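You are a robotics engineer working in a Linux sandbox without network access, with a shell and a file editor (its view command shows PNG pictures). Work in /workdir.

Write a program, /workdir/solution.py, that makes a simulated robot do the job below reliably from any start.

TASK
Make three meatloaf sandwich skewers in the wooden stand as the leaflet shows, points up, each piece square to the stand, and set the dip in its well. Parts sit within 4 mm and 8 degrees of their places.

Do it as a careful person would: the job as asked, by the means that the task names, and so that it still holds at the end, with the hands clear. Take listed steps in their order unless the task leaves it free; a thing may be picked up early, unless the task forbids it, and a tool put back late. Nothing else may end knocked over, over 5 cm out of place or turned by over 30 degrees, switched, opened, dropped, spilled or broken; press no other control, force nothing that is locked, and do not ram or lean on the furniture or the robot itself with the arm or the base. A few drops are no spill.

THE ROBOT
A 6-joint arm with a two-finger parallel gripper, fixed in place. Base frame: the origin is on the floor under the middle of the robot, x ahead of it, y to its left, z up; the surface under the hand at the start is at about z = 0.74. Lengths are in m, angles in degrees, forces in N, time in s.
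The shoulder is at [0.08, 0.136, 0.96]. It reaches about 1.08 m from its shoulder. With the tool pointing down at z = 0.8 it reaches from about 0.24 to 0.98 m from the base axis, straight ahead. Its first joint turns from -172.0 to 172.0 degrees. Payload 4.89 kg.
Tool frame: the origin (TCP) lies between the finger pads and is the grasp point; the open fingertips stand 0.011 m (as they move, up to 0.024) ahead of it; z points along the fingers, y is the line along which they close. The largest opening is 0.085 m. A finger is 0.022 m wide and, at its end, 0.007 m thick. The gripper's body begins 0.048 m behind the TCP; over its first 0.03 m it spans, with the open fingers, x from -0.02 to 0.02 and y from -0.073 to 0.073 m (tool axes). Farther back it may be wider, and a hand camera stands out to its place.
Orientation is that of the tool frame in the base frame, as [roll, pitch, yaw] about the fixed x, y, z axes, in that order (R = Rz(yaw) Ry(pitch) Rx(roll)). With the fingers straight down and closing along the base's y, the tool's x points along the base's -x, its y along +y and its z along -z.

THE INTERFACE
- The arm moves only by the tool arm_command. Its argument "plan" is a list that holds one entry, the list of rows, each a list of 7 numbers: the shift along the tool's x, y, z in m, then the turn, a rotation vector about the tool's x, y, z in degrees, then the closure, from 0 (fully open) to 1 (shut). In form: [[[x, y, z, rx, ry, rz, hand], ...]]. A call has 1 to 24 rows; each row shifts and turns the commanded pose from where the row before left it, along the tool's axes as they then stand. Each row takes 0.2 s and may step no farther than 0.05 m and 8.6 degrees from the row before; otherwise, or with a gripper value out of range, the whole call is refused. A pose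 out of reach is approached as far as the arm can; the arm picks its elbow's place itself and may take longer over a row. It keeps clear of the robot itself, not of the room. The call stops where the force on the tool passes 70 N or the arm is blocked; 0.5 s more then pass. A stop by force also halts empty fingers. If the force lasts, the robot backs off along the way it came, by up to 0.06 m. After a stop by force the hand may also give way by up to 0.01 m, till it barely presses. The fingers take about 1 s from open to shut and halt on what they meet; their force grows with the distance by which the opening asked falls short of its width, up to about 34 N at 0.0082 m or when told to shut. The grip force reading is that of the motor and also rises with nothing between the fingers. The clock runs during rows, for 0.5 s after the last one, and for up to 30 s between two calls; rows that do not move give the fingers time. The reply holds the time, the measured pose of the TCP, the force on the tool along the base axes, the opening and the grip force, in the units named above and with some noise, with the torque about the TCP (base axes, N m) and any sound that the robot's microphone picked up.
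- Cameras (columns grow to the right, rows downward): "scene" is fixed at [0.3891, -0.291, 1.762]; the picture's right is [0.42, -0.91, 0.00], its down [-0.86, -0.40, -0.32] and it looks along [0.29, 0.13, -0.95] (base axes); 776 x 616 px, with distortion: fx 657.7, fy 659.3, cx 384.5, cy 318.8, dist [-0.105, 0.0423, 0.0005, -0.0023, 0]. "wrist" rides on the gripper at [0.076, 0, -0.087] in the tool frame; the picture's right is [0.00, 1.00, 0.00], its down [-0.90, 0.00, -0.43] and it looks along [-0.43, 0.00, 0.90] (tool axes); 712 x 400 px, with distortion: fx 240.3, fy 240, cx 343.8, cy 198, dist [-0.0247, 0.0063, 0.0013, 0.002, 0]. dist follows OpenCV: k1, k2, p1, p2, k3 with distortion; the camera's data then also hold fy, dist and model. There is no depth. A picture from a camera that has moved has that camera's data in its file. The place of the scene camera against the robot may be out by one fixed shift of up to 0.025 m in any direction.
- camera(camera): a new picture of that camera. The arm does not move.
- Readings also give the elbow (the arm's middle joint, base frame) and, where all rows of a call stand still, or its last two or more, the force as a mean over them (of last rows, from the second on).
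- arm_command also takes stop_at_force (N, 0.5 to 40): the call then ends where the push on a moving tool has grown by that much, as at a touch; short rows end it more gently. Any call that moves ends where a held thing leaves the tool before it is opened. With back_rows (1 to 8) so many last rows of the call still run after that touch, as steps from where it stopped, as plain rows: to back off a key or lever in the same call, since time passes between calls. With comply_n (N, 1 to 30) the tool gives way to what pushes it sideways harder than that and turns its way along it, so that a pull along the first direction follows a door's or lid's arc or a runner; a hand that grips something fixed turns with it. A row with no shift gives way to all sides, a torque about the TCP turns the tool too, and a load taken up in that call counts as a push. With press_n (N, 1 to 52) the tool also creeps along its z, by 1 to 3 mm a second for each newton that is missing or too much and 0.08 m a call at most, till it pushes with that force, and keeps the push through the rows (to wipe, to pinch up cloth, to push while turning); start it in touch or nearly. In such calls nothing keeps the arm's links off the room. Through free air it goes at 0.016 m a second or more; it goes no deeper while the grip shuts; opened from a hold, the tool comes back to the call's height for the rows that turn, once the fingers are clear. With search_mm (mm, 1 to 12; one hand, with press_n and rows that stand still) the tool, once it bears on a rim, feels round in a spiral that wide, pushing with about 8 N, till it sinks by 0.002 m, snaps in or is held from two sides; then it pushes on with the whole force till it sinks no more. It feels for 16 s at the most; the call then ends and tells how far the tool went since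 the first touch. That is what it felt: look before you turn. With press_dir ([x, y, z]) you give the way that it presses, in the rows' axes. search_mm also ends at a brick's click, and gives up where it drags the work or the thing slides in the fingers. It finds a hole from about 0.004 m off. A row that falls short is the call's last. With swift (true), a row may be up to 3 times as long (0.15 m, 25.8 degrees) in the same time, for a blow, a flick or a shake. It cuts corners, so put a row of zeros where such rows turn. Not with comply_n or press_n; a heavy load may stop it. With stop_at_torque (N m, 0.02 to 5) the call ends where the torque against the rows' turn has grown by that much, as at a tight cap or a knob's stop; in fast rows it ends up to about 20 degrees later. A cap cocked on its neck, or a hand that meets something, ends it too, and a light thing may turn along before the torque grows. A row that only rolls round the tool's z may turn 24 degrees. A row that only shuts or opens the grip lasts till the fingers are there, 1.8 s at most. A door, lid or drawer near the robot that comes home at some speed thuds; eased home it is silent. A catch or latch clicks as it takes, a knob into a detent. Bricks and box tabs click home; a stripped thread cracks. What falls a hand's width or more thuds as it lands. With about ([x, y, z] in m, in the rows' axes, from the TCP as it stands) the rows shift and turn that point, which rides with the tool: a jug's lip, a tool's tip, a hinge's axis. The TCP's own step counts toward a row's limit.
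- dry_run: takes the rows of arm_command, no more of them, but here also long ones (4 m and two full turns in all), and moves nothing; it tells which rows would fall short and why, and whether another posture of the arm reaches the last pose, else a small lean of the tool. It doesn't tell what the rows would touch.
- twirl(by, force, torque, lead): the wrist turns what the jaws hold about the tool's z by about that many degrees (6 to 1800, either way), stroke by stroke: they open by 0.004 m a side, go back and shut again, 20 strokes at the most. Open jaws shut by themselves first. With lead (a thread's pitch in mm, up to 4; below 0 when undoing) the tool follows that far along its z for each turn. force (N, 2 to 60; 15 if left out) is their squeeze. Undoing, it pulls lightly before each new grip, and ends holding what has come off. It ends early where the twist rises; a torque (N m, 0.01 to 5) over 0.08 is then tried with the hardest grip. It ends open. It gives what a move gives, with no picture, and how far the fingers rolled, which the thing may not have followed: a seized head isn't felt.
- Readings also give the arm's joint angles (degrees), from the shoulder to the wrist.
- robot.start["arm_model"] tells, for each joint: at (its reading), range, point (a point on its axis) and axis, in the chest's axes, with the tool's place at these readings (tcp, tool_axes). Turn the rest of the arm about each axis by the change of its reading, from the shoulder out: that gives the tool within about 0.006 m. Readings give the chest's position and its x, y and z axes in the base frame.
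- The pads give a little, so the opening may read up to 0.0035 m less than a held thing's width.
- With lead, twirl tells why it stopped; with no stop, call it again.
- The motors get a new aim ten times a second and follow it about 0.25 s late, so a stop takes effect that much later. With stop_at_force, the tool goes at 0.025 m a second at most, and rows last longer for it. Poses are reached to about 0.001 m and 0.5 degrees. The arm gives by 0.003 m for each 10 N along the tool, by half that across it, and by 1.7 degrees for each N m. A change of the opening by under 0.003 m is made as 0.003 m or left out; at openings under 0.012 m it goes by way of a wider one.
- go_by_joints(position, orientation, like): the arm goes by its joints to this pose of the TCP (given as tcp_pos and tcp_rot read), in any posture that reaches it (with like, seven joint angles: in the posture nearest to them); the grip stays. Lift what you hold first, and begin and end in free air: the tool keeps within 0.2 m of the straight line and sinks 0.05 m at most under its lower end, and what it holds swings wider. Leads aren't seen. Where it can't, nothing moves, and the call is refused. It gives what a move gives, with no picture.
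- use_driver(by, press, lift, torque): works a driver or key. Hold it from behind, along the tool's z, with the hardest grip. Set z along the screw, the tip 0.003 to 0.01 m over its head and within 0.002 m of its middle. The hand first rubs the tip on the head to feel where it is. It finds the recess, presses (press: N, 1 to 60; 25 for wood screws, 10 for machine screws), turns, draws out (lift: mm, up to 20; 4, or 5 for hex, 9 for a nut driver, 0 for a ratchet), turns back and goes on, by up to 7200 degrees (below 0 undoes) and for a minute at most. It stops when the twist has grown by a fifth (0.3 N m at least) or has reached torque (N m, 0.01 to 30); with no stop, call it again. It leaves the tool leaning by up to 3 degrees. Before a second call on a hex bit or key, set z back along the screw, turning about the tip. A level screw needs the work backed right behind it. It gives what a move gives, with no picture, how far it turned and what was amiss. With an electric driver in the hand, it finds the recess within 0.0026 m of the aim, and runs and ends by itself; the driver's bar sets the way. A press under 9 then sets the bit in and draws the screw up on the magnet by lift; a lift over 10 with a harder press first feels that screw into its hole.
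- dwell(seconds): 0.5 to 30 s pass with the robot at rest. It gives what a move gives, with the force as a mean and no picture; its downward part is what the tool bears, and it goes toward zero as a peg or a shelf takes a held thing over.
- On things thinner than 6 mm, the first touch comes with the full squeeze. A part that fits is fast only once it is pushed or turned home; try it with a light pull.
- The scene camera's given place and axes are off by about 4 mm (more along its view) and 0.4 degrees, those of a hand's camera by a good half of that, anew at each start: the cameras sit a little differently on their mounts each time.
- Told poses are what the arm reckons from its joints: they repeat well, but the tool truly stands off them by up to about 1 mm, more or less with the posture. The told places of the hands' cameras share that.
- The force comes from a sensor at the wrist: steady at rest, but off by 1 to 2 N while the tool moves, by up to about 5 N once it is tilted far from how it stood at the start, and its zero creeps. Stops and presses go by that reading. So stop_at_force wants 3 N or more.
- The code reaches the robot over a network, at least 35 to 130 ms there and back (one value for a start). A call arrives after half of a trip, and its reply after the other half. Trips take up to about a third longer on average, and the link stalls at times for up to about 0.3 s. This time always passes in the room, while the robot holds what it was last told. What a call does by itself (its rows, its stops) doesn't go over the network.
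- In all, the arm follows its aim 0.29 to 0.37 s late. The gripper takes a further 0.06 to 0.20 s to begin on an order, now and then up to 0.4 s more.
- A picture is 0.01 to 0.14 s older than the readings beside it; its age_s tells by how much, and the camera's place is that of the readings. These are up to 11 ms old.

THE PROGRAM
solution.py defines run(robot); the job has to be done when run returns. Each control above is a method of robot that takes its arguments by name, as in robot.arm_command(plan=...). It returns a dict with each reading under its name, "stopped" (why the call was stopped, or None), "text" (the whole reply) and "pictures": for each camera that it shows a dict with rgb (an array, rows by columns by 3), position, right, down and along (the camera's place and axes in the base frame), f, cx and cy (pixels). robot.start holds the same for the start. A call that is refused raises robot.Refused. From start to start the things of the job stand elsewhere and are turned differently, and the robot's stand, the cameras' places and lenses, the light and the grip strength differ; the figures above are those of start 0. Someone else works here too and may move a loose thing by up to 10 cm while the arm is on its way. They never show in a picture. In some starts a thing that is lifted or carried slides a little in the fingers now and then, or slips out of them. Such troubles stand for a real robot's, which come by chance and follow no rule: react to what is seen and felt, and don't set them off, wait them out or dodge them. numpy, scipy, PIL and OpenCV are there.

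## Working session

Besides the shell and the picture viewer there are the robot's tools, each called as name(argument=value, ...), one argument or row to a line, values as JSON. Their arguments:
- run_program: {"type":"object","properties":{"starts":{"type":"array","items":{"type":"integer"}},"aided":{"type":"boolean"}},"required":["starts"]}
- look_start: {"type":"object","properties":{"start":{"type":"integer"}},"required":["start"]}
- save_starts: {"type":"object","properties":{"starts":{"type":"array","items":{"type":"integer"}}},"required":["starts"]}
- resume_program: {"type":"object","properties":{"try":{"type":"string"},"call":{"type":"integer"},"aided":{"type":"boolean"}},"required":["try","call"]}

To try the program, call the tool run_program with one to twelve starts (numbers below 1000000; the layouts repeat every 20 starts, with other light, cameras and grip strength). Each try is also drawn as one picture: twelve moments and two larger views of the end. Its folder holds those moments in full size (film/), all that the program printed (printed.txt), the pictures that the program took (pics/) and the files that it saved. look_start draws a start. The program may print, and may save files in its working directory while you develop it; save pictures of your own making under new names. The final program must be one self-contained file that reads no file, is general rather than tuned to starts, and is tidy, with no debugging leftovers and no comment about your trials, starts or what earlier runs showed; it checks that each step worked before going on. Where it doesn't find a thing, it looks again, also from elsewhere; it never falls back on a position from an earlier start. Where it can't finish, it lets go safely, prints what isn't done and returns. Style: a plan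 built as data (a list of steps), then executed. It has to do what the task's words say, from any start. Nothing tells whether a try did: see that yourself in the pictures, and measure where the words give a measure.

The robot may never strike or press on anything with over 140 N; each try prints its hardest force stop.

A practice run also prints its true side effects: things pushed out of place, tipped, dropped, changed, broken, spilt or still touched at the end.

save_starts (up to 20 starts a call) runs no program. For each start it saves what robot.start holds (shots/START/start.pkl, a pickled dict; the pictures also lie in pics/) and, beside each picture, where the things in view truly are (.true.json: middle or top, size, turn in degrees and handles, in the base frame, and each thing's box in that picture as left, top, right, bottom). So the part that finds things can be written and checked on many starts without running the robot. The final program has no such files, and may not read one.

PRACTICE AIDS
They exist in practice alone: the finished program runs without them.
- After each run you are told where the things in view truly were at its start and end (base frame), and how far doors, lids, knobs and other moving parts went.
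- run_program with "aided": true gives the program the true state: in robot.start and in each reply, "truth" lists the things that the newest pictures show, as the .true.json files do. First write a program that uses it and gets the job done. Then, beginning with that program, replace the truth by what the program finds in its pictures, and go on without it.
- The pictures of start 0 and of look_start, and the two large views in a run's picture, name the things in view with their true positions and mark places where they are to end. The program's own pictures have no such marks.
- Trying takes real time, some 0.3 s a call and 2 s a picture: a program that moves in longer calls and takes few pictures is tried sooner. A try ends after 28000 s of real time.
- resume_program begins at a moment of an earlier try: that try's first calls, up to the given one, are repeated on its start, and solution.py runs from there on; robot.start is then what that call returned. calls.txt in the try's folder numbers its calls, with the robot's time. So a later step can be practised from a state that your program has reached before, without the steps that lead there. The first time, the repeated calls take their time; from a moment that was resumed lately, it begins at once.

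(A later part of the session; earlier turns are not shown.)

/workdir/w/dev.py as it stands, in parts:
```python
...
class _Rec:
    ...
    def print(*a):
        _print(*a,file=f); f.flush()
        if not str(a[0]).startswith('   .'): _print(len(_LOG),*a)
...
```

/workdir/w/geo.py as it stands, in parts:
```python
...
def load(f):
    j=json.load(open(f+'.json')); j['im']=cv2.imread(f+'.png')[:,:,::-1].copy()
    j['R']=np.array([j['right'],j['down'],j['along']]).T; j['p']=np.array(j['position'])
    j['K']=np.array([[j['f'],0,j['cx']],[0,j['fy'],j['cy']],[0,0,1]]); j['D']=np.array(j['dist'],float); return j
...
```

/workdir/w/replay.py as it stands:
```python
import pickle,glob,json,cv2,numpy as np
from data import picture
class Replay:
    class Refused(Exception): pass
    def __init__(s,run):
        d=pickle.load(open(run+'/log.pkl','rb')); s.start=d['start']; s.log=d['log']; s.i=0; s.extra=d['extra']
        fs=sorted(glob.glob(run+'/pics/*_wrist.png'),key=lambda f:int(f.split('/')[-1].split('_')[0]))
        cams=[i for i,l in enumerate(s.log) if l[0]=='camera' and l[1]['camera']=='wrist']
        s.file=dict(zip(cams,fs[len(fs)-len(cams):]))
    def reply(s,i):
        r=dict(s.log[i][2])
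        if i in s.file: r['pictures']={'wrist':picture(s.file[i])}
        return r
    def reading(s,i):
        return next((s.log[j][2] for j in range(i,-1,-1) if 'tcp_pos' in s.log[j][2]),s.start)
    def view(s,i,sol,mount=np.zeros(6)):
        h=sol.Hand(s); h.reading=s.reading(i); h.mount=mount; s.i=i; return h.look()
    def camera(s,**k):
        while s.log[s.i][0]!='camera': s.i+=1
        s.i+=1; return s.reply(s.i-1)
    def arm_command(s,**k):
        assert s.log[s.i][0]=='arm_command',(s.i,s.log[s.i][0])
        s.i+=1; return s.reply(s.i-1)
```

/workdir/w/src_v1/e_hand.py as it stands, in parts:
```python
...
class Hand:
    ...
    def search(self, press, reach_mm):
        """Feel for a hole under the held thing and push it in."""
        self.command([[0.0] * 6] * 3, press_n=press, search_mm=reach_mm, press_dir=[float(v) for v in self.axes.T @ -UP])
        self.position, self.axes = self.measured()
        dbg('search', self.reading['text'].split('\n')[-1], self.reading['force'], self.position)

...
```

```bash
cd /workdir && cat w/track.py; for s in "024_start70 420 440" "024_start71 447 470" "025_start74 472 500" "025_start77 416 430" "025_start81 500 522"; do set -- $s; echo == $1; python3 - <<EOF
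import pickle,numpy as np
np.set_printoptions(precision=4,suppress=True,linewidth=200)
L=pickle.load(open('runs/$1/log.pkl','rb'))['log']
for i in range($2,$3):
    n,k,r=L[i]
    t=[x for x in r.get('truth',[]) if 'tomato' in x['name']]
    if n=='camera':
        continue
    rows=np.array(k['plan'][0])
    nxt=L[i+1][2]; t=[x for x in nxt.get('truth',[]) if 'tomato' in x['name']]
    print(i,len(rows),'shift',np.round(rows[:,:3].sum(0),3),'rot',np.round(rows[:,3:6].sum(0)),'w',r['width'],r['finger_force'],'dz',t and np.round(np.array(t[0]['centre'])-r['tcp_pos'],4),(r['stopped'] or '')[:30])
EOF
done
```

```text
import sys; sys.path.insert(0,'w')
from replay import *
r,name,a,b=sys.argv[1],sys.argv[2],int(sys.argv[3]),int(sys.argv[4])
R=Replay(r); last=None
for i in range(a,min(b,len(R.log))):
    T=sorted((tuple(t['centre']),t.get('tilt')) for t in R.log[i][2].get('truth',[]) if name in t['name'])
    new=[t for t in T if last is None or all(np.linalg.norm(np.subtract(t[0],l[0]))>.002 for l in last)]
    if new: print(i,new); last=T if last is None or len(T)>=len(last) else last+new
== 024_start70
420 5 shift [-0.     0.     0.016] rot [0. 0. 0.] w 0.0581 0.1 dz [ 0.0001 -0.0001 -0.0358] 
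421 15 shift [-0.     0.     0.016] rot [0. 0. 0.] w 0.0581 0.2 dz [ 0.     -0.0001 -0.0203] 
422 2 shift [0. 0. 0.] rot [0. 0. 0.] w 0.0445 1.7 dz [ 0.     -0.0001 -0.0205] 
423 1 shift [0. 0. 0.] rot [0. 0. 0.] w 0.0445 0.6 dz [ 0.     -0.0001 -0.0204] 
425 4 shift [-0.     0.    -0.032] rot [0. 0. 0.] w 0.0449 1.0 dz [ 0.     -0.0002 -0.0223] 
428 2 shift [-0.     0.    -0.014] rot [0. 0. 0.] w 0.0449 1.6 dz [ 0.     -0.0003 -0.0246] 
430 5 shift [ 0.043  0.053 -0.   ] rot [ 0. -0. 25.] w 0.0439 0.1 dz [ 0.031  -0.0613 -0.0656] 
432 7 shift [-0.     0.    -0.233] rot [0. 0. 0.] w 0.0439 0.0 dz [ 0.0313 -0.0616 -0.2991] 
433 10 shift [ 0.227  0.319 -0.   ] rot [ -0.   0. -28.] w 0.0439 0.1 dz [ 0.1671 -0.4329 -0.2996] 
435 6 shift [-0.   -0.22  0.  ] rot [-0. -0.  0.] w 0.0439 0.0 dz [ 0.1663 -0.2121 -0.2997] 
437 6 shift [-0.   -0.22  0.  ] rot [ 0. -0.  0.] w 0.0439 0.1 dz [ 0.1664  0.0078 -0.2997] 
439 6 shift [-0.   -0.22  0.  ] rot [-0. -0.  0.] w 0.0439 0.0 dz [ 0.1662  0.2277 -0.2992] 
== 024_start71
447 5 shift [-0.    -0.     0.016] rot [0. 0. 0.] w 0.0587 0.0 dz [ 0.0009 -0.0011 -0.0342] 
448 15 shift [-0.    -0.     0.016] rot [0. 0. 0.] w 0.0587 0.1 dz [ 0.0005 -0.0004 -0.0192] 
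449 2 shift [0. 0. 0.] rot [0. 0. 0.] w 0.0446 1.8 dz [ 0.0005 -0.0004 -0.0194] 
450 1 shift [0. 0. 0.] rot [0. 0. 0.] w 0.0446 1.8 dz [ 0.0005 -0.0004 -0.0194] 
452 4 shift [ 0.     0.    -0.032] rot [0. 0. 0.] w 0.0443 1.3 dz [ 0.0005 -0.0004 -0.0209] 
455 2 shift [ 0.    -0.    -0.013] rot [0. 0. 0.] w 0.0443 0.7 dz [ 0.0006 -0.0008 -0.0228] 
457 6 shift [-0.065  0.163  0.   ] rot [  0.   0. -33.] w 0.0439 0.0 dz [-0.0003  0.0004 -0.0395] 
459 3 shift [ 0.    -0.    -0.081] rot [0. 0. 0.] w 0.0439 0.1 dz [-0.0002  0.001  -0.1208] 
461 5 shift [ 0.     0.    -0.154] rot [0. 0. 0.] w 0.0439 0.1 dz [-0.0003  0.0012 -0.2741] 
462 12 shift [-0.121  0.431  0.   ] rot [ 0.  0. 45.] w 0.0439 0.1 dz [ 0.0721 -0.4529 -0.2742] 
464 6 shift [ 0.   -0.22  0.  ] rot [-0.  0.  0.] w 0.0439 0.1 dz [ 0.0721 -0.2323 -0.2734] 
466 6 shift [ 0.   -0.22 -0.  ] rot [-0.  0.  0.] w 0.0439 0.1 dz [ 0.0718 -0.0126 -0.2734] 
468 6 shift [ 0.   -0.22 -0.  ] rot [0. 0. 0.] w 0.0439 0.0 dz [ 0.0718  0.2073 -0.273 ] 
== 025_start74
472 15 shift [-0.     0.     0.016] rot [0. 0. 0.] w 0.0581 0.1 dz [ 0.0006  0.008  -0.0174] 
473 2 shift [0. 0. 0.] rot [0. 0. 0.] w 0.0448 1.1 dz [ 0.0006  0.0081 -0.0176] 
474 1 shift [0. 0. 0.] rot [0. 0. 0.] w 0.0444 0.9 dz [ 0.0006  0.0081 -0.0176] 
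476 4 shift [-0.     0.    -0.032] rot [0. 0. 0.] w 0.0444 0.4 dz [ 0.0013  0.0081 -0.0197] 
479 2 shift [ 0.009  0.006 -0.024] rot [0. 0. 0.] w 0.0444 1.9 dz [ 0.0009  0.0084 -0.0208] 
481 7 shift [0.229 0.095 0.081] rot [  3. -13.  15.] w 0.0448 1.8 dz [ 0.0014  0.003  -0.0237] 
483 3 shift [ 0.013  0.008 -0.078] rot [0. 0. 0.] w 0.0448 1.5 dz [ 0.0012  0.0034 -0.0244] 
485 7 shift [0.222 0.03  0.023] rot [  5. -10.  14.] w 0.0448 1.7 dz [-0.0001 -0.0015 -0.0244] 
487 2 shift [-0.     0.     0.006] rot [ 0.  0. -0.] w 0.0441 0.0 dz [-0.0001  0.     -0.0903] 
489 5 shift [-0.     0.    -0.155] rot [0. 0. 0.] w 0.0441 0.1 dz [-0.0004  0.0004 -0.2446] 
490 14 shift [ 0.183  0.089 -0.   ] rot [  0.   0. -90.] w 0.0441 0.1 dz [ 0.06   -0.2181 -0.2452] 
492 6 shift [-0.   -0.22  0.  ] rot [ 0. -0. -0.] w 0.0441 0.1 dz [ 0.06    0.0024 -0.2448] 
494 6 shift [-0.   -0.22 -0.  ] rot [ 0. -0. -0.] w 0.0441 0.1 dz [ 0.0603  0.2222 -0.2453] 
496 6 shift [-0.   -0.22 -0.  ] rot [ 0. -0. -0.] w 0.0441 0.0 dz [ 0.06    0.4423 -0.2457] 
498 5 shift [-0.16  0.    0.  ] rot [ 0. -0. -0.] w 0.0441 0.0 dz [-0.1002  0.442  -0.2451] 
== 025_start77
416 4 shift [ 0.    -0.     0.098] rot [ 0.  0. -0.] w 0.0576 0.0 dz [-0.001   0.0004 -0.05  ] 
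418 5 shift [0.    0.    0.016] rot [0. 0. 0.] w 0.0576 0.1 dz [-0.0008  0.0004 -0.0337] 
419 15 shift [0.    0.    0.016] rot [0. 0. 0.] w 0.0576 0.1 dz [-0.0007  0.0003 -0.0185] 
420 2 shift [0. 0. 0.] rot [0. 0. 0.] w 0.0449 0.0 dz [-0.0007  0.0003 -0.0185] 
421 1 shift [0. 0. 0.] rot [0. 0. 0.] w 0.0449 0.1 dz [-0.0007  0.0003 -0.0185] 
423 4 shift [ 0.     0.    -0.032] rot [0. 0. 0.] w 0.0449 0.1 dz [-0.0003  0.0003 -0.0508] 
425 7 shift [-0.     0.001 -0.248] rot [0. 0. 0.] w 0.0449 0.1 dz [-0.0001 -0.0002 -0.2996] 
426 17 shift [0.023 0.678 0.001] rot [ 0.  0. -3.] w 0.0449 0.0 dz [ 0.0027 -0.6788 -0.2965] 
428 6 shift [-0.   -0.22 -0.  ] rot [-0. -0.  0.] w 0.0449 0.1 dz [ 0.003  -0.4581 -0.298 ] 
== 025_start81
501 5 shift [-0.    -0.     0.016] rot [0. 0. 0.] w 0.0583 0.1 dz [ 0.0011  0.0002 -0.0345] 
502 15 shift [-0.    -0.     0.016] rot [0. 0. 0.] w 0.0583 0.1 dz [ 0.0009  0.0004 -0.0195] 
503 2 shift [0. 0. 0.] rot [0. 0. 0.] w 0.0439 0.0 dz [ 0.0009  0.0004 -0.0191] stopped in row 2: the held thi
504 1 shift [0. 0. 0.] rot [0. 0. 0.] w 0.0449 1.0 dz [ 0.0009  0.0005 -0.0192] 
506 4 shift [-0.     0.    -0.032] rot [0. 0. 0.] w 0.0449 0.9 dz [ 0.0013 -0.0003 -0.0213] 
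509 2 shift [ 0.    -0.    -0.012] rot [0. 0. 0.] w 0.0449 1.2 dz [ 0.0005 -0.0005 -0.0238] 
511 6 shift [-0.067  0.164 -0.   ] rot [  0.  -0. -33.] w 0.0439 0.2 dz [ 0.0066 -0.0883 -0.0625] 
513 7 shift [ 0.001  0.    -0.236] rot [0. 0. 0.] w 0.0444 0.1 dz [ 0.0065 -0.0882 -0.2984] 
514 12 shift [-0.122  0.436 -0.   ] rot [-0. -0. 45.] w 0.0439 0.1 dz [ 0.0802 -0.5476 -0.2978] 
516 6 shift [-0.   -0.22 -0.  ] rot [-0. -0.  0.] w 0.0439 0.0 dz [ 0.0804 -0.3273 -0.2979] 
518 6 shift [-0.   -0.22 -0.  ] rot [-0.  0.  0.] w 0.0439 0.1 dz [ 0.0802 -0.107  -0.2977] 
520 6 shift [-0.   -0.22 -0.  ] rot [0. 0. 0.] w 0.0439 0.1 dz [ 0.0805  0.1129 -0.2977] 
```

```bash
cd /workdir && cat > w/t_creep.py <<'EOF'
import pickle,numpy as np,re,glob,sys
np.set_printoptions(precision=1,suppress=True,linewidth=220)
name=sys.argv[1]
for r in sorted(g for p in sys.argv[2:] for g in glob.glob(p)):
    L=pickle.load(open(r+'/log.pkl','rb'))['log']
    T=open(r+'/full.txt').read().splitlines()
    for l in T:
        m=re.search(r'\. (\d+) grip %s (\S+)'%name,l)
        if not m: continue
        i=int(m[1]); cl=L[i-1][1]['plan'][0][0][6]; seq=[]; t0=L[i-1][2]['clock']; yaw=None
        while i<len(L) and (L[i][0]=='camera' or abs(L[i][1]['plan'][0][0][6]-cl)<1e-6):
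            rr=L[i][2]
            if L[i][0]=='camera':
                t=[x for x in rr.get('truth',[]) if name in x['name']]
                if t:
                    t=min(t,key=lambda x:np.linalg.norm(np.array(x['centre'])-rr['tcp_pos']))
                    d=(t['centre'][2]-rr['tcp_pos'][2])*1000
                    if yaw is None: yaw=t.get('yaw',0)-rr['tcp_rot'][2]; d0=d
                    if not seq or rr['clock']-t0-seq[-1][0]>0.8: seq.append((rr['clock']-t0,d-d0))
                    if d<-40: break
            i+=1
        if seq: print(r[5:],m[2],'rel %3d'%(yaw%360),'z0 %.1f'%d0,' '.join('%.0fs:%.1f'%s for s in seq[1:9]))
EOF
python3 w/t_creep.py tomato 'runs/02[2-5]*'; echo; python3 w/t_creep.py cucumber 'runs/025*' | head -12;  echo; python3 w/t_creep.py cheese 'runs/025*' | head -6
```

```text
Traceback (most recent call last):
  File "/workdir/w/t_creep.py", line 16, in <module>
    t=min(t,key=lambda x:np.linalg.norm(np.array(x['centre'])-rr['tcp_pos']))
  File "/workdir/w/t_creep.py", line 16, in <lambda>
    t=min(t,key=lambda x:np.linalg.norm(np.array(x['centre'])-rr['tcp_pos']))
                                                              ~~^^^^^^^^^^^
KeyError: 'tcp_pos'
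Traceback (most recent call last):
  File "/workdir/w/t_creep.py", line 16, in <module>
    t=min(t,key=lambda x:np.linalg.norm(np.array(x['centre'])-rr['tcp_pos']))
  File "/workdir/w/t_creep.py", line 16, in <lambda>
    t=min(t,key=lambda x:np.linalg.norm(np.array(x['centre'])-rr['tcp_pos']))
                                                              ~~^^^^^^^^^^^
KeyError: 'tcp_pos'
Traceback (most recent call last):
  File "/workdir/w/t_creep.py", line 16, in <module>
    t=min(t,key=lambda x:np.linalg.norm(np.array(x['centre'])-rr['tcp_pos']))
  File "/workdir/w/t_creep.py", line 16, in <lambda>
    t=min(t,key=lambda x:np.linalg.norm(np.array(x['centre'])-rr['tcp_pos']))
                                                              ~~^^^^^^^^^^^
KeyError: 'tcp_pos'
```

```bash
cd /workdir && python3 - <<'EOF'
s=open('w/t_creep.py').read()
s=s.replace("rr=L[i][2]\n","rr=dict(L[i][2]); last=next(L[j][2] for j in range(i,0,-1) if 'tcp_pos' in L[j][2]); rr['tcp_pos']=last['tcp_pos']; rr['tcp_rot']=last['tcp_rot']; rr.setdefault('clock',last['clock'])\n")
open('w/t_creep.py','w').write(s)
EOF
python3 w/t_creep.py tomato 'runs/02[2-5]*'; echo; python3 w/t_creep.py cucumber 'runs/025*' | head -12;  echo; python3 w/t_creep.py cheese 'runs/025*' | head -6
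```

```text
022_start51 44.1 rel 123 z0 -21.5 2s:0.3 3s:0.0 6s:0.1 7s:-0.2 9s:-0.3 13s:-0.1
022_start51 44.1 rel  71 z0 -17.6 2s:0.2 3s:0.3 7s:-0.5 10s:-0.5 12s:-1.2 15s:-1.2 16s:-0.4
022_start60 44.1 rel  55 z0 -20.1 2s:-0.4 3s:0.3 5s:0.5 7s:0.4 9s:-2.6 11s:-3.2 14s:-3.3 15s:-3.5
022_start61 44.1 rel 190 z0 -20.4 2s:-0.3 3s:-0.3 5s:0.0 6s:-0.5 9s:0.3 11s:-0.4 13s:-0.4 14s:-0.2
023_start51 44.1 rel 122 z0 -20.8 2s:-0.4 3s:-0.1 5s:0.3 6s:0.3 8s:0.1 12s:0.5
023_start51 44.1 rel  72 z0 -19.2 2s:0.4 3s:0.7 5s:-1.1 7s:-2.0 9s:-3.0 14s:-3.1 15s:-3.1
024_start62 44.1 rel  25 z0 -18.5 2s:-0.1 4s:0.1 6s:-0.2 8s:0.3 10s:0.7 12s:0.3 15s:-0.4 17s:0.4
024_start63 44.1 rel 107 z0 -20.3 2s:0.1 3s:0.4 5s:-0.2 6s:0.2 9s:-0.1 11s:0.2 13s:0.2 14s:0.3
024_start64 44.1 rel 180 z0 -16.9 2s:-0.8 3s:-1.7 5s:-3.1 7s:-2.4 9s:-3.1 10s:-3.2 12s:-3.3 14s:-2.5
024_start65 44.1 rel 301 z0 -20.0 2s:0.5 3s:0.2 5s:0.4 7s:0.3 10s:-0.5 11s:-0.3 14s:0.3 15s:0.4
024_start66 44.1 rel 138 z0 -19.1 2s:0.4 3s:0.2 5s:-0.3 7s:0.1 10s:-0.1 11s:0.3 14s:-0.2 16s:0.2
024_start67 44.1 rel 282 z0 -18.3 2s:-0.5 3s:0.0 5s:-0.4 6s:0.0 9s:0.2 10s:-0.5 13s:-0.1 14s:0.1
024_start68 44.1 rel  21 z0 -19.4 2s:-0.3 3s:-0.3 5s:-0.1 6s:0.5 9s:0.7 11s:0.5 14s:-0.2 15s:-0.4
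024_start69 44.1 rel 173 z0 -18.6 2s:-0.5 3s:0.4 6s:-0.1 7s:-0.6 9s:0.2 11s:-0.5 14s:-0.3 15s:-0.5
024_start70 44.1 rel 357 z0 -20.4 2s:-1.9 3s:-4.2 5s:-45.2
024_start70 44.1 rel 345 z0 -20.2 2s:0.1 3s:-0.2 5s:0.0 6s:0.3 9s:-0.2 10s:0.2 13s:0.0 14s:0.8
024_start71 44.1 rel 140 z0 -19.6 2s:0.2 3s:0.9 5s:0.9 6s:0.4 8s:0.4 12s:0.1
024_start71 44.1 rel  69 z0 -19.4 2s:-1.5 3s:-3.4 5s:-20.1 7s:-101.4
024_start71 44.1 rel 125 z0 -19.2 2s:-0.2 3s:-0.3 7s:-0.3 8s:-0.5 11s:-0.4 13s:-0.3
024_start72 44.1 rel 153 z0 -18.6 2s:0.1 3s:-0.3 6s:-0.2 7s:-0.2 8s:-0.7 11s:-0.1 13s:-0.4 16s:-0.6
024_start73 44.1 rel  80 z0 -21.2 2s:-0.5 3s:-0.2 5s:0.3 6s:0.0 8s:-0.3 12s:-0.4
024_start73 44.1 rel 337 z0 -18.9 2s:-0.1 3s:-0.4 5s:0.4 7s:0.3 9s:-0.1 11s:-0.2 14s:-0.5 16s:-0.3
025_start74 44.1 rel  37 z0 -17.6 2s:-2.1 3s:-3.2 6s:-6.1 7s:-6.8 9s:-6.8 11s:-72.7
025_start75 44.1 rel  87 z0 -18.1 2s:0.4 3s:0.4 5s:-0.3 6s:-0.2 9s:-0.3 10s:-0.3 13s:-0.8 14s:-0.6
025_start76 44.1 rel 165 z0 -19.1 2s:0.2 3s:-0.1 5s:0.4 7s:-0.3 9s:-0.8 10s:-0.5 13s:-0.1 14s:0.2
025_start77 44.1 rel 324 z0 -18.5 2s:-32.3
025_start77 44.1 rel 308 z0 -19.2 2s:-0.1 3s:-0.2 5s:0.5 7s:-0.3 9s:-0.2 11s:-0.5 14s:0.4 15s:0.4
025_start78 44.1 rel 210 z0 -17.9 2s:0.1 3s:0.1 5s:0.1 7s:0.3 10s:-1.2 12s:-1.1 14s:-1.1 16s:-1.1
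025_start79 44.1 rel 154 z0 -20.0 2s:-0.1 3s:-0.1 5s:0.0 6s:0.1 9s:-0.1 10s:0.6 13s:0.4 14s:0.3
025_start80 44.1 rel  69 z0 -19.8 2s:0.0 3s:-0.4 6s:-0.5 7s:0.3 9s:0.5 11s:0.3 14s:0.0 15s:0.4
025_start81 44.1 rel 177 z0 -19.2 2s:-2.1 3s:-4.6 5s:-43.3
025_start81 44.1 rel 218 z0 -19.2 2s:-0.7 3s:-0.5 5s:0.1 6s:-1.3 9s:-1.1 10s:-1.2 13s:-0.9 14s:-1.1
025_start83 44.1 rel  93 z0 -18.5 2s:0.1 3s:-0.5 5s:0.3 6s:0.1 9s:-1.6 10s:-2.1 13s:-2.1 14s:-1.8
025_start86 44.1 rel 157 z0 -19.0 2s:0.1 3s:-0.2 5s:-0.5 6s:0.2 9s:-0.4 11s:-0.3 14s:-0.5 15s:-0.5
025_start88 44.1 rel  22 z0 -19.7 2s:-0.1 3s:-0.6 5s:-0.2 6s:-0.4 9s:-0.3 11s:-0.1 13s:-0.4 15s:-0.4
025_start91 44.1 rel 139 z0 -20.6 2s:-0.7 3s:0.2 5s:-0.7 6s:-0.2 8s:0.0 12s:-0.7
025_start91 44.1 rel  37 z0 -19.6 2s:-0.5 3s:0.0 6s:0.0 7s:-0.2 10s:-0.3 11s:0.1 14s:-0.6 16s:-0.4

025_start74 42.0 rel 262 z0 -19.6 2s:0.1 9s:0.3 15s:0.1
025_start75 42.0 rel 219 z0 -17.0 2s:0.2 6s:-0.7 8s:-0.6 9s:-0.6 11s:-0.2 13s:-0.4 15s:-0.3
025_start76 42.0 rel 123 z0 -18.8 2s:0.0 8s:0.1 14s:0.3
025_start77 42.0 rel 277 z0 -19.3 2s:-0.6 8s:0.0 14s:-0.5
025_start78 42.0 rel 114 z0 -19.5 2s:-0.5
025_start78 42.0 rel  78 z0 -18.9 2s:0.5 9s:-0.2 14s:-0.2
025_start79 42.0 rel 284 z0 -20.5 2s:0.0 6s:-0.3 7s:0.1 9s:0.3 10s:0.4 14s:0.0
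025_start80 42.0 rel  67 z0 -20.0 2s:0.1 3s:-0.1 5s:-0.1 9s:0.4 13s:-0.5 14s:0.4
025_start81 42.0 rel 153 z0 -16.1 2s:0.1 8s:-2.8 14s:-3.5
025_start83 42.0 rel  33 z0 -20.4 2s:-0.5 3s:0.1 6s:0.0 7s:0.2 9s:0.6 10s:-0.2 13s:0.5 14s:0.3
025_start86 42.0 rel   2 z0 -18.8 2s:0.0 6s:-0.3 9s:-0.1 14s:-0.3
025_start88 42.0 rel  82 z0 -17.8 2s:-0.3 8s:0.2 14s:0.2

025_start74 44.9 rel  90 z0 -19.3 2s:0.6 9s:-0.2 14s:-0.3
025_start75 44.9 rel  90 z0 -18.0 2s:0.1 8s:-1.0 13s:-0.2
025_start76 44.9 rel   0 z0 -18.0 2s:0.1 8s:-0.8 14s:-0.3
025_start77 44.9 rel 180 z0 -19.3 2s:0.1 9s:-0.4 14s:-0.4
025_start78 44.9 rel 179 z0 -18.5 2s:-0.4 9s:-70.2
025_start79 44.9 rel 270 z0 -18.7 2s:0.1 8s:-5.1 14s:-4.8
```

```bash
cd /workdir && grep -l "ov 7.3" runs/*/printed.txt; for f in $(grep -l "ov 7.3" runs/*/printed.txt); do cut -c1-190 $f | head -24; done; cat w/t_deca.py | head -30
```

```text
runs/012_start43/printed.txt
runs/014_start43/printed.txt
runs/014_start45/printed.txt
tomato rel 0 ov 7.3:  [44.0] 44.8/1.0 44.8/1.1 44.8/1.3 44.8/1.4  [43.2] 42.4/2.3 42.0/1.9 42.0/1.7 42.0/2.2  [42.4] 42.4/0.0 43.2/1.4 43.2/1.0 43.2/2.2 dyaw 0.0
tomato rel 9 ov 7.3:  [44.0] 44.0/0.6 44.0/0.9 44.0/1.4 44.0/1.2  [43.2] 43.2/0.8 43.2/1.1 43.6/1.2 43.2/0.8  [42.4] 42.8/0.9 42.8/0.7 42.8/0.7 42.8/1.2 dyaw 1.0
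tomato rel 18 ov 7.3:  [44.0] 44.4/0.1 44.4/1.0 44.8/1.0 44.8/0.9  [43.2] 49.2/1.3 44.0/1.2 43.6/0.8 43.6/0.4  [42.4] 43.2/0.9 43.2/1.0 43.2/1.1 43.2/1.3 dyaw 0.0
tomato rel 27 ov 7.3:  [44.0] 44.4/1.2 44.4/0.8 44.4/1.6 44.4/1.1  [43.2] 43.6/1.1 43.6/0.4 43.6/1.2 43.6/1.2  [42.4] 42.8/1.1 42.8/0.4 42.8/1.3 43.2/1.1 dyaw -1.0
tomato rel 0 ov 4.5:  [44.0] 44.0/0.2 44.0/0.2 44.0/0.0 44.0/0.0  [43.2] 43.2/1.4 43.6/1.6 43.6/2.0 43.6/1.6  [42.4] 43.2/1.7 43.2/2.0 42.8/1.3 43.2/2.2 dyaw 0.0
tomato rel 18 ov 4.5:  [44.0] 44.0/1.6 44.0/1.2 44.0/1.0 44.0/0.9  [43.2] 43.2/1.2 43.6/0.9 43.6/0.9 43.6/1.0  [42.4] 42.8/1.2 42.8/1.6 42.8/1.1 42.8/1.5 dyaw 0.0
tomato rel 0 ov 9.0:  [44.0] 43.6/0.1 43.6/0.0 43.6/0.2 43.6/0.0  [43.2] 43.6/0.0 43.6/0.1 43.6/0.1 43.6/0.1  [42.4] 43.2/1.1 43.2/1.4 43.2/2.0 43.2/1.6 dyaw 0.0
tomato rel 18 ov 9.0:  [44.0] 44.8/1.4 44.8/1.3 44.8/0.9 44.8/0.8  [43.2] 43.6/0.2 43.6/0.8 43.6/0.9 43.6/1.3  [42.4] 42.8/0.5 42.8/1.5 42.8/0.6 42.8/1.1 dyaw 0.0
cucumber rel 0 ov 7.3:  [42.1] 42.4/1.2 42.4/1.6 42.4/1.2 42.4/1.5 dyaw 0.0
cucumber rel 9 ov 7.3:  [42.1] 43.2/3.0 43.2/3.6 43.2/3.1 43.2/3.5 dyaw 0.0
cucumber rel 18 ov 7.3:  [42.1] 43.6/4.1 43.6/3.9 43.6/4.2 43.6/4.1 dyaw 0.0
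cucumber rel 27 ov 7.3:  [42.1] 43.6/2.7 43.6/2.6 43.6/2.9 43.6/2.9 dyaw 0.0
cucumber rel 0 ov 4.5:  [42.1] 42.8/1.6 42.8/1.1 42.8/1.7 42.8/2.3 dyaw 0.0
cucumber rel 18 ov 4.5:  [42.1] 44.4/0.0 42.8/3.7 42.8/3.6 42.8/3.4 dyaw 0.0
cucumber rel 0 ov 9.0:  [42.1] 42.4/0.1 42.4/0.0 42.4/0.0 42.4/0.1 dyaw 0.0
cucumber rel 18 ov 9.0:  [42.1] 42.4/0.1 42.8/0.6 42.8/0.4 42.8/0.8 dyaw 0.0
ask 44.2
   rel 0 ov 7.3 d[-0.6 -0.1  0.3] F[0.7, 1.5, 1.7, 1.6, 1.5] st0
   rel 9 ov 7.3 d[-0.1 -0.2  0.4] F[2.5, 1.2, 0.7, 1.5, 1.3] st0
   rel 18 ov 7.3 d[-0.3  0.3  0.2] F[1.5, 1.3, 1.0, 1.3, 1.3] st0
   rel 0 ov 5.5 d[-0.5  0.3  0.9] F[2.0, 1.9, 2.4, 1.5, 1.6] st0
   rel 18 ov 5.5 d[-0.4  0.7  0.2] F[1.8, 0.5, 0.7, 1.2, 0.7] st0
ask 43.6
   rel 0 ov 7.3 d[ 0.5 -0.  39.3] F[2.0, 2.2, 2.1, 0.1, 0.0] st0
   rel 9 ov 7.3 d[-0.4  0.2 -0.2] F[1.4, 0.5, 1.3, 0.9, 0.7] st0
   rel 18 ov 7.3 d[-0.3  0.4 -0.3] F[2.0, 1.0, 1.4, 1.2, 1.2] st0
   rel 0 ov 5.5 d[-0.6 -1.1 40.2] F[2.2, 2.0, 1.7, 0.1, 0.0] st0
   rel 18 ov 5.5 d[-0.8 -0.3  0.2] F[1.5, 1.4, 0.9, 0.5, 1.4] st0
ask 43.0
   rel 0 ov 7.3 d[ 0.2 -1.2 39.3] F[2.3, 0.9, 1.4, 0.2, 0.0] st1
   rel 9 ov 7.3 d[-0.9  0.8 -0.4] F[1.8, 1.0, 1.4, 0.6, 1.0] st0
   rel 18 ov 7.3 d[-0.6 -0.   0.2] F[1.5, 1.4, 1.5, 1.7, 1.1] st0
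   rel 0 ov 5.5 d[ 0.1 -1.3 40. ] F[1.0, 0.8, 1.2, 0.0, 0.0] st0
   rel 18 ov 5.5 d[ 0.4 -0.1 -0.2] F[2.0, 1.5, 2.1, 1.5, 1.5] st0
ask 42.4
   rel 0 ov 7.3 d[-0.3 -0.  40. ] F[1.8, 1.8, 1.9, 0.0, 0.1] st1
   rel 9 ov 7.3 d[ 0.2  0.5 -0.3] F[2.0, 1.5, 1.0, 1.2, 1.4] st0
   rel 18 ov 7.3 d[ 0.  -0.1  1.1] F[0.0, 1.2, 0.7, 1.7, 1.8] st0
   rel 0 ov 5.5 d[-0.1 -1.1 40.3] F[1.1, 1.4, 2.7, 0.0, 0.0] st0
   rel 18 ov 5.5 d[-0.3  0.3 -0.3] F[1.8, 1.3, 1.4, 1.9, 1.4] st0
ask 44.2
   rel 0 ov 7.3 d[ 0.3  0.2 -0.4] F[1.1, 1.4, 0.8, 1.1, 1.3] st0
   rel 9 ov 7.3 d[-0.1 -0.5 -0.3] F[1.2, 0.8, 1.0, 1.0, 0.8] st0
   rel 18 ov 7.3 d[-0.3  0.7 -0.3] F[1.0, 0.4, 1.3, 0.5, 0.9] st0
   rel 0 ov 5.5 d[-0.2 -0.2  0.7] F[0.0, 0.2, 0.2, 0.3, 0.2] st0
   rel 18 ov 5.5 d[ 0.2 -0.5  0.1] F[1.5, 1.1, 1.1, 1.2, 0.6] st0
ask 43.6
   rel 0 ov 7.3 d[ 0.6 -0.1  5.9] F[1.7, 1.5, 1.8, 2.7, 2.5] st0
   rel 9 ov 7.3 d[-0.4  0.2  0.2] F[1.3, 0.9, 1.3, 1.7, 1.4] st0
   rel 18 ov 7.3 d[-19.6   0.8  40. ] F[2.9, 0.1, 0.1, 0.1, 0.0] st0
   rel 0 ov 5.5 d[-0.1  0.5  1.2] F[2.1, 2.2, 2.2, 2.3, 1.7] st0
   rel 18 ov 5.5 d[ 0.  -0.9 -0.4] F[1.5, 1.1, 0.7, 0.8, 1.2] st0
ask 43.0
   rel 0 ov 7.3 d[0.1 0.1 5.9] F[1.6, 1.7, 2.0, 1.5, 2.0] st0
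   rel 9 ov 7.3 d[-0.6 -0.2  0.3] F[1.1, 0.9, 1.3, 1.2, 1.0] st0
   rel 18 ov 7.3 d[-0.4 -0.1 -0.3] F[1.6, 1.5, 1.4, 1.2, 1.0] st0
   rel 0 ov 5.5 d[-19.1   1.1  40.4] F[0.0, 0.2, 0.0, 0.2, 0.0] st0
   rel 18 ov 5.5 d[-0.5 -0.3 -0. ] F[1.0, 1.2, 0.6, 0.7, 1.5] st0
ask 42.4
   rel 0 ov 7.3 d[ 0.   0.8 39.7] F[1.6, 1.2, 1.5, 0.1, 0.1] st1
   rel 9 ov 7.3 d[-0.2 -0.1  0.4] F[1.3, 1.2, 0.6, 1.0, 1.3] st0
   rel 18 ov 7.3 d[0.6 0.2 0.5] F[1.9, 2.5, 1.9, 2.3, 2.4] st0
   rel 0 ov 5.5 d[-0.9  0.1  3.5] F[2.2, 1.3, 1.5, 1.1, 2.5] st0
   rel 18 ov 5.5 d[-0.7 -0.4  0.3] F[1.8, 1.7, 1.9, 1.6, 1.4] st0
import sys,numpy as np,cv2,re,glob,pickle,os
sys.path.insert(0,'w')
import sol
from replay import Replay
np.set_printoptions(precision=2,suppress=True,linewidth=170)
ims=[]
for r in sorted(glob.glob('runs/011_*')):
    R=Replay(r); txt=open(r+'/full.txt').read()
    m=re.search(r'stand \[(.*?)\] (\S+) \[(.*?)\] \[(.*?)\]',txt); f=lambda s:np.array(s.split(),float)
    mount=np.r_[f(m[3])/1e3,np.radians(f(m[4]))]
    for name in ('tomato','cucumber'):
      m=re.search(r'(\d+) take %s \[(.*?)\]'%name,txt)
      if not m: continue
      i=max(j for j in R.file if j<int(m[1])); P=f(m[2])
      v=R.view(i,sol,mount); t=[t for t in R.log[i][2]['truth'] if name in t['name']][0]
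      g=sol.plane_grid(P,(0.03,0.03),0.00025); im=v.colours(g).clip(0,255).astype(np.uint8)[:,:,::-1].copy()
      for k in range(10):
          a=np.radians(t['yaw']+36*k); cv2.circle(im,(int(120+4*26*np.sin(a)),int(120+4*26*np.cos(a))),2,(255,0,0),-1)
      ims.append(im)
while len(ims)%4: ims.append(ims[0]*0)
cv2.imwrite('w/a.png',np.vstack([np.hstack(ims[k:k+4]) for k in range(0,len(ims),4)]))
```

```bash
cd /workdir && cat > w/t_off.py <<'EOF'
import numpy as np,re,glob,sys,collections
np.set_printoptions(precision=2,suppress=True,linewidth=220)
rows=collections.defaultdict(list)
for r in sorted(g for p in sys.argv[1:] for g in glob.glob(p)):
    T=open(r+'/full.txt').read().splitlines()
    for i,l in enumerate(T):
        m=re.search(r'\. (\d+) take (\w+) .*tilt (\S+) .*lean (\S+)',l)
        if not m: continue
        seq=[]
        for x in T[i+1:]:
            if 'STEP' in x or ' take ' in x: break
            k=re.search(r' load \w+ \[.*?\] (None|\[(.*?)\])',x)
            if k: seq.append(np.nan if k[1]=='None' else float(k[2].split()[0]))
        if len(seq)>1: rows[m[2]].append((r[5:],float(m[3]),float(m[4]),seq))
for k,v in rows.items():
    first=np.array([s[3][2 if k=='tomato' and len(s[3])>2 else 1] for s in v])
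    print(k,len(v),np.nanpercentile(first,[0,5,50,95,100]))
    for s,f in zip(v,first):
        if not abs(f)<0.4: print('    ',*s[:3],np.array(s[3][:8]))
EOF
python3 w/t_off.py 'runs/02[2-5]*'
```

```text
toast 169 [-0.69 -0.35  0.    0.44  1.16]
     022_start60 0.0 0.0 [-0.5   0.5  -0.22 -0.31]
     024_start62 25.5 0.0 [-0.31  0.47  2.5   0.06]
     024_start62 0.0 0.0 [-0.    0.44  2.06 -0.09]
     024_start66 0.0 0.0 [-0.31 -0.41  2.44  0.28]
     024_start67 0.0 0.0 [-0.19  0.44 -1.31  0.47]
     024_start68 0.0 0.0 [-0.19 -0.44  0.56  0.23]
     024_start69 0.0 0.0 [-0.06 -0.44  0.66 -0.38]
     024_start69 0.0 0.0 [ 0.31 -0.59  0.38 -0.19]
     024_start70 0.0 0.0 [-0.56  0.44 -0.81  0.38]
     024_start71 0.0 0.0 [-0.28  0.44 -0.22  0.03]
     025_start75 0.0 0.0 [ 0.06  0.44 -0.41  0.22]
     025_start79 0.0 0.0 [-0.72  0.5   2.66 -0.  ]
     025_start79 0.0 0.0 [-0.06  0.47 -0.44  0.19]
     025_start80 0.0 0.0 [ 0.11  0.44  0.03 -0.02]
     025_start81 20.4 0.0 [ 0.12 -0.62 -0.   -0.12]
     025_start81 19.1 0.0 [-0.19 -0.69 -0.    0.31]
     025_start83 0.0 0.0 [ 0.   -0.56  0.81  0.19]
     025_start83 21.8 0.0 [-0.69  0.84  0.03 -0.  ]
     025_start86 0.0 0.0 [ 0.06  0.62 -0.62 -0.03]
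     025_start91 0.0 0.0 [-0.75  1.16 -0.56  0.44]
meatloaf 89 [-0.69 -0.43  0.01  0.4   0.69]
     022_start60 0.0 0.0 [ 0.03 -0.69  0.16  0.31]
     022_start61 0.0 0.0 [ 0.31 -0.5   2.72  0.22]
     022_start61 0.0 0.0 [-0.31 -0.62  1.25 -0.12]
     024_start66 0.0 0.0 [ 0.19 -0.44  0.06  0.72]
     024_start66 11.8 20.0 [-0.18 -0.41]
     025_start75 0.0 0.0 [-0.22  0.69  0.31 -0.44]
     025_start79 0.0 0.0 [-0.31  0.41  0.25  0.06]
     025_start83 0.0 0.0 [-0.19 -0.53  0.44  0.06]
     025_start83 0.0 0.0 [0.09 0.44 0.09 0.19]
     025_start86 11.0 20.0 [-1.55  0.65]
     025_start88 0.0 0.0 [ 0.5   0.42 -0.   -0.38]
     025_start88 0.0 0.0 [0.09  nan]
tomato 37 [-0.44 -0.31  0.19  1.29  1.56]
     024_start66 0.0 0.0 [-0.06 -0.44 -0.44  0.31  0.28  0.06  0.38  0.44]
     024_start67 0.0 0.0 [-0.72  0.5   0.53 -0.31 -0.69 -1.03 -1.12 -1.44]
     024_start70 0.0 0.0 [0.06 1.47 1.56 1.44  nan]
     024_start71 0.0 0.0 [ 0.12  0.94  1.22  1.02 11.25   nan]
     025_start74 23.5 0.0 [-0.78  0.84  0.88  0.44  1.56  1.72  1.81   nan]
     025_start77 0.0 0.0 [-0.31   nan]
     025_start81 0.0 0.0 [0.   1.5  1.5  1.31  nan]
     025_start91 0.0 12.0 [-0.03  0.55  0.46  0.12 -0.12 -0.31 -0.06 -0.03]
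cheese 29 [-0.62 -0.49  0.05  0.64  1.12]
     023_start51 15.0 44.0 [0.13 1.12]
     023_start51 0.0 0.0 [-0.06 -0.44  0.31  1.88]
     024_start69 0.0 0.0 [ 0.31  0.44 -0.22 -0.22]
     024_start70 0.0 0.0 [-0.25 -0.62 -0.31 -0.09]
     024_start71 14.9 44.0 [-0.4  nan]
     024_start71 0.0 0.0 [0.03 0.41 3.44 0.12]
     024_start73 0.0 0.0 [-0.72  0.75  0.25  0.12]
     025_start77 0.0 0.0 [ 0.38 -0.52  0.22  0.38]
cucumber 28 [-0.44 -0.4   0.09  0.47  0.75]
     023_start51 0.0 0.0 [-0.12  0.75 -0.28 -0.03 -0.62 -0.22 -0.28 -0.5 ]
     025_start77 0.0 0.0 [-0.31  0.44 -0.03  0.19]
     025_start78 0.0 20.0 [-0.76  0.47]
     025_start78 0.0 0.0 [ 0.31 -0.41  1.12 -0.56]
     025_start79 0.0 0.0 [ 0.25 -0.44 -0.38  0.19  0.19  0.62 -0.25 -0.03]
     025_start91 0.0 0.0 [-0.41  0.47 -0.06 -0.28]
dip 29 [-1.   -0.82 -0.06  0.38  0.44]
     022_start60 0.0 0.0 [-0.06 -0.88  1.81]
     022_start61 0.0 0.0 [ 0.5  -0.5   1.75]
     024_start64 0.0 0.0 [ 0.   -0.75  0.56]
     024_start65 0.0 0.0 [ 0.75 -1.    0.19]
     024_start66 0.0 0.0 [0.44 0.44 0.38]
     024_start68 0.0 0.0 [ 0.38 -0.44  0.88]
     025_start77 0.0 0.0 [-0.38 -0.5   1.06]
     025_start80 0.0 0.0 [ 0.19 -0.5   0.94]
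     025_start83 0.0 0.0 [ 1.   -0.5  -0.44]
```

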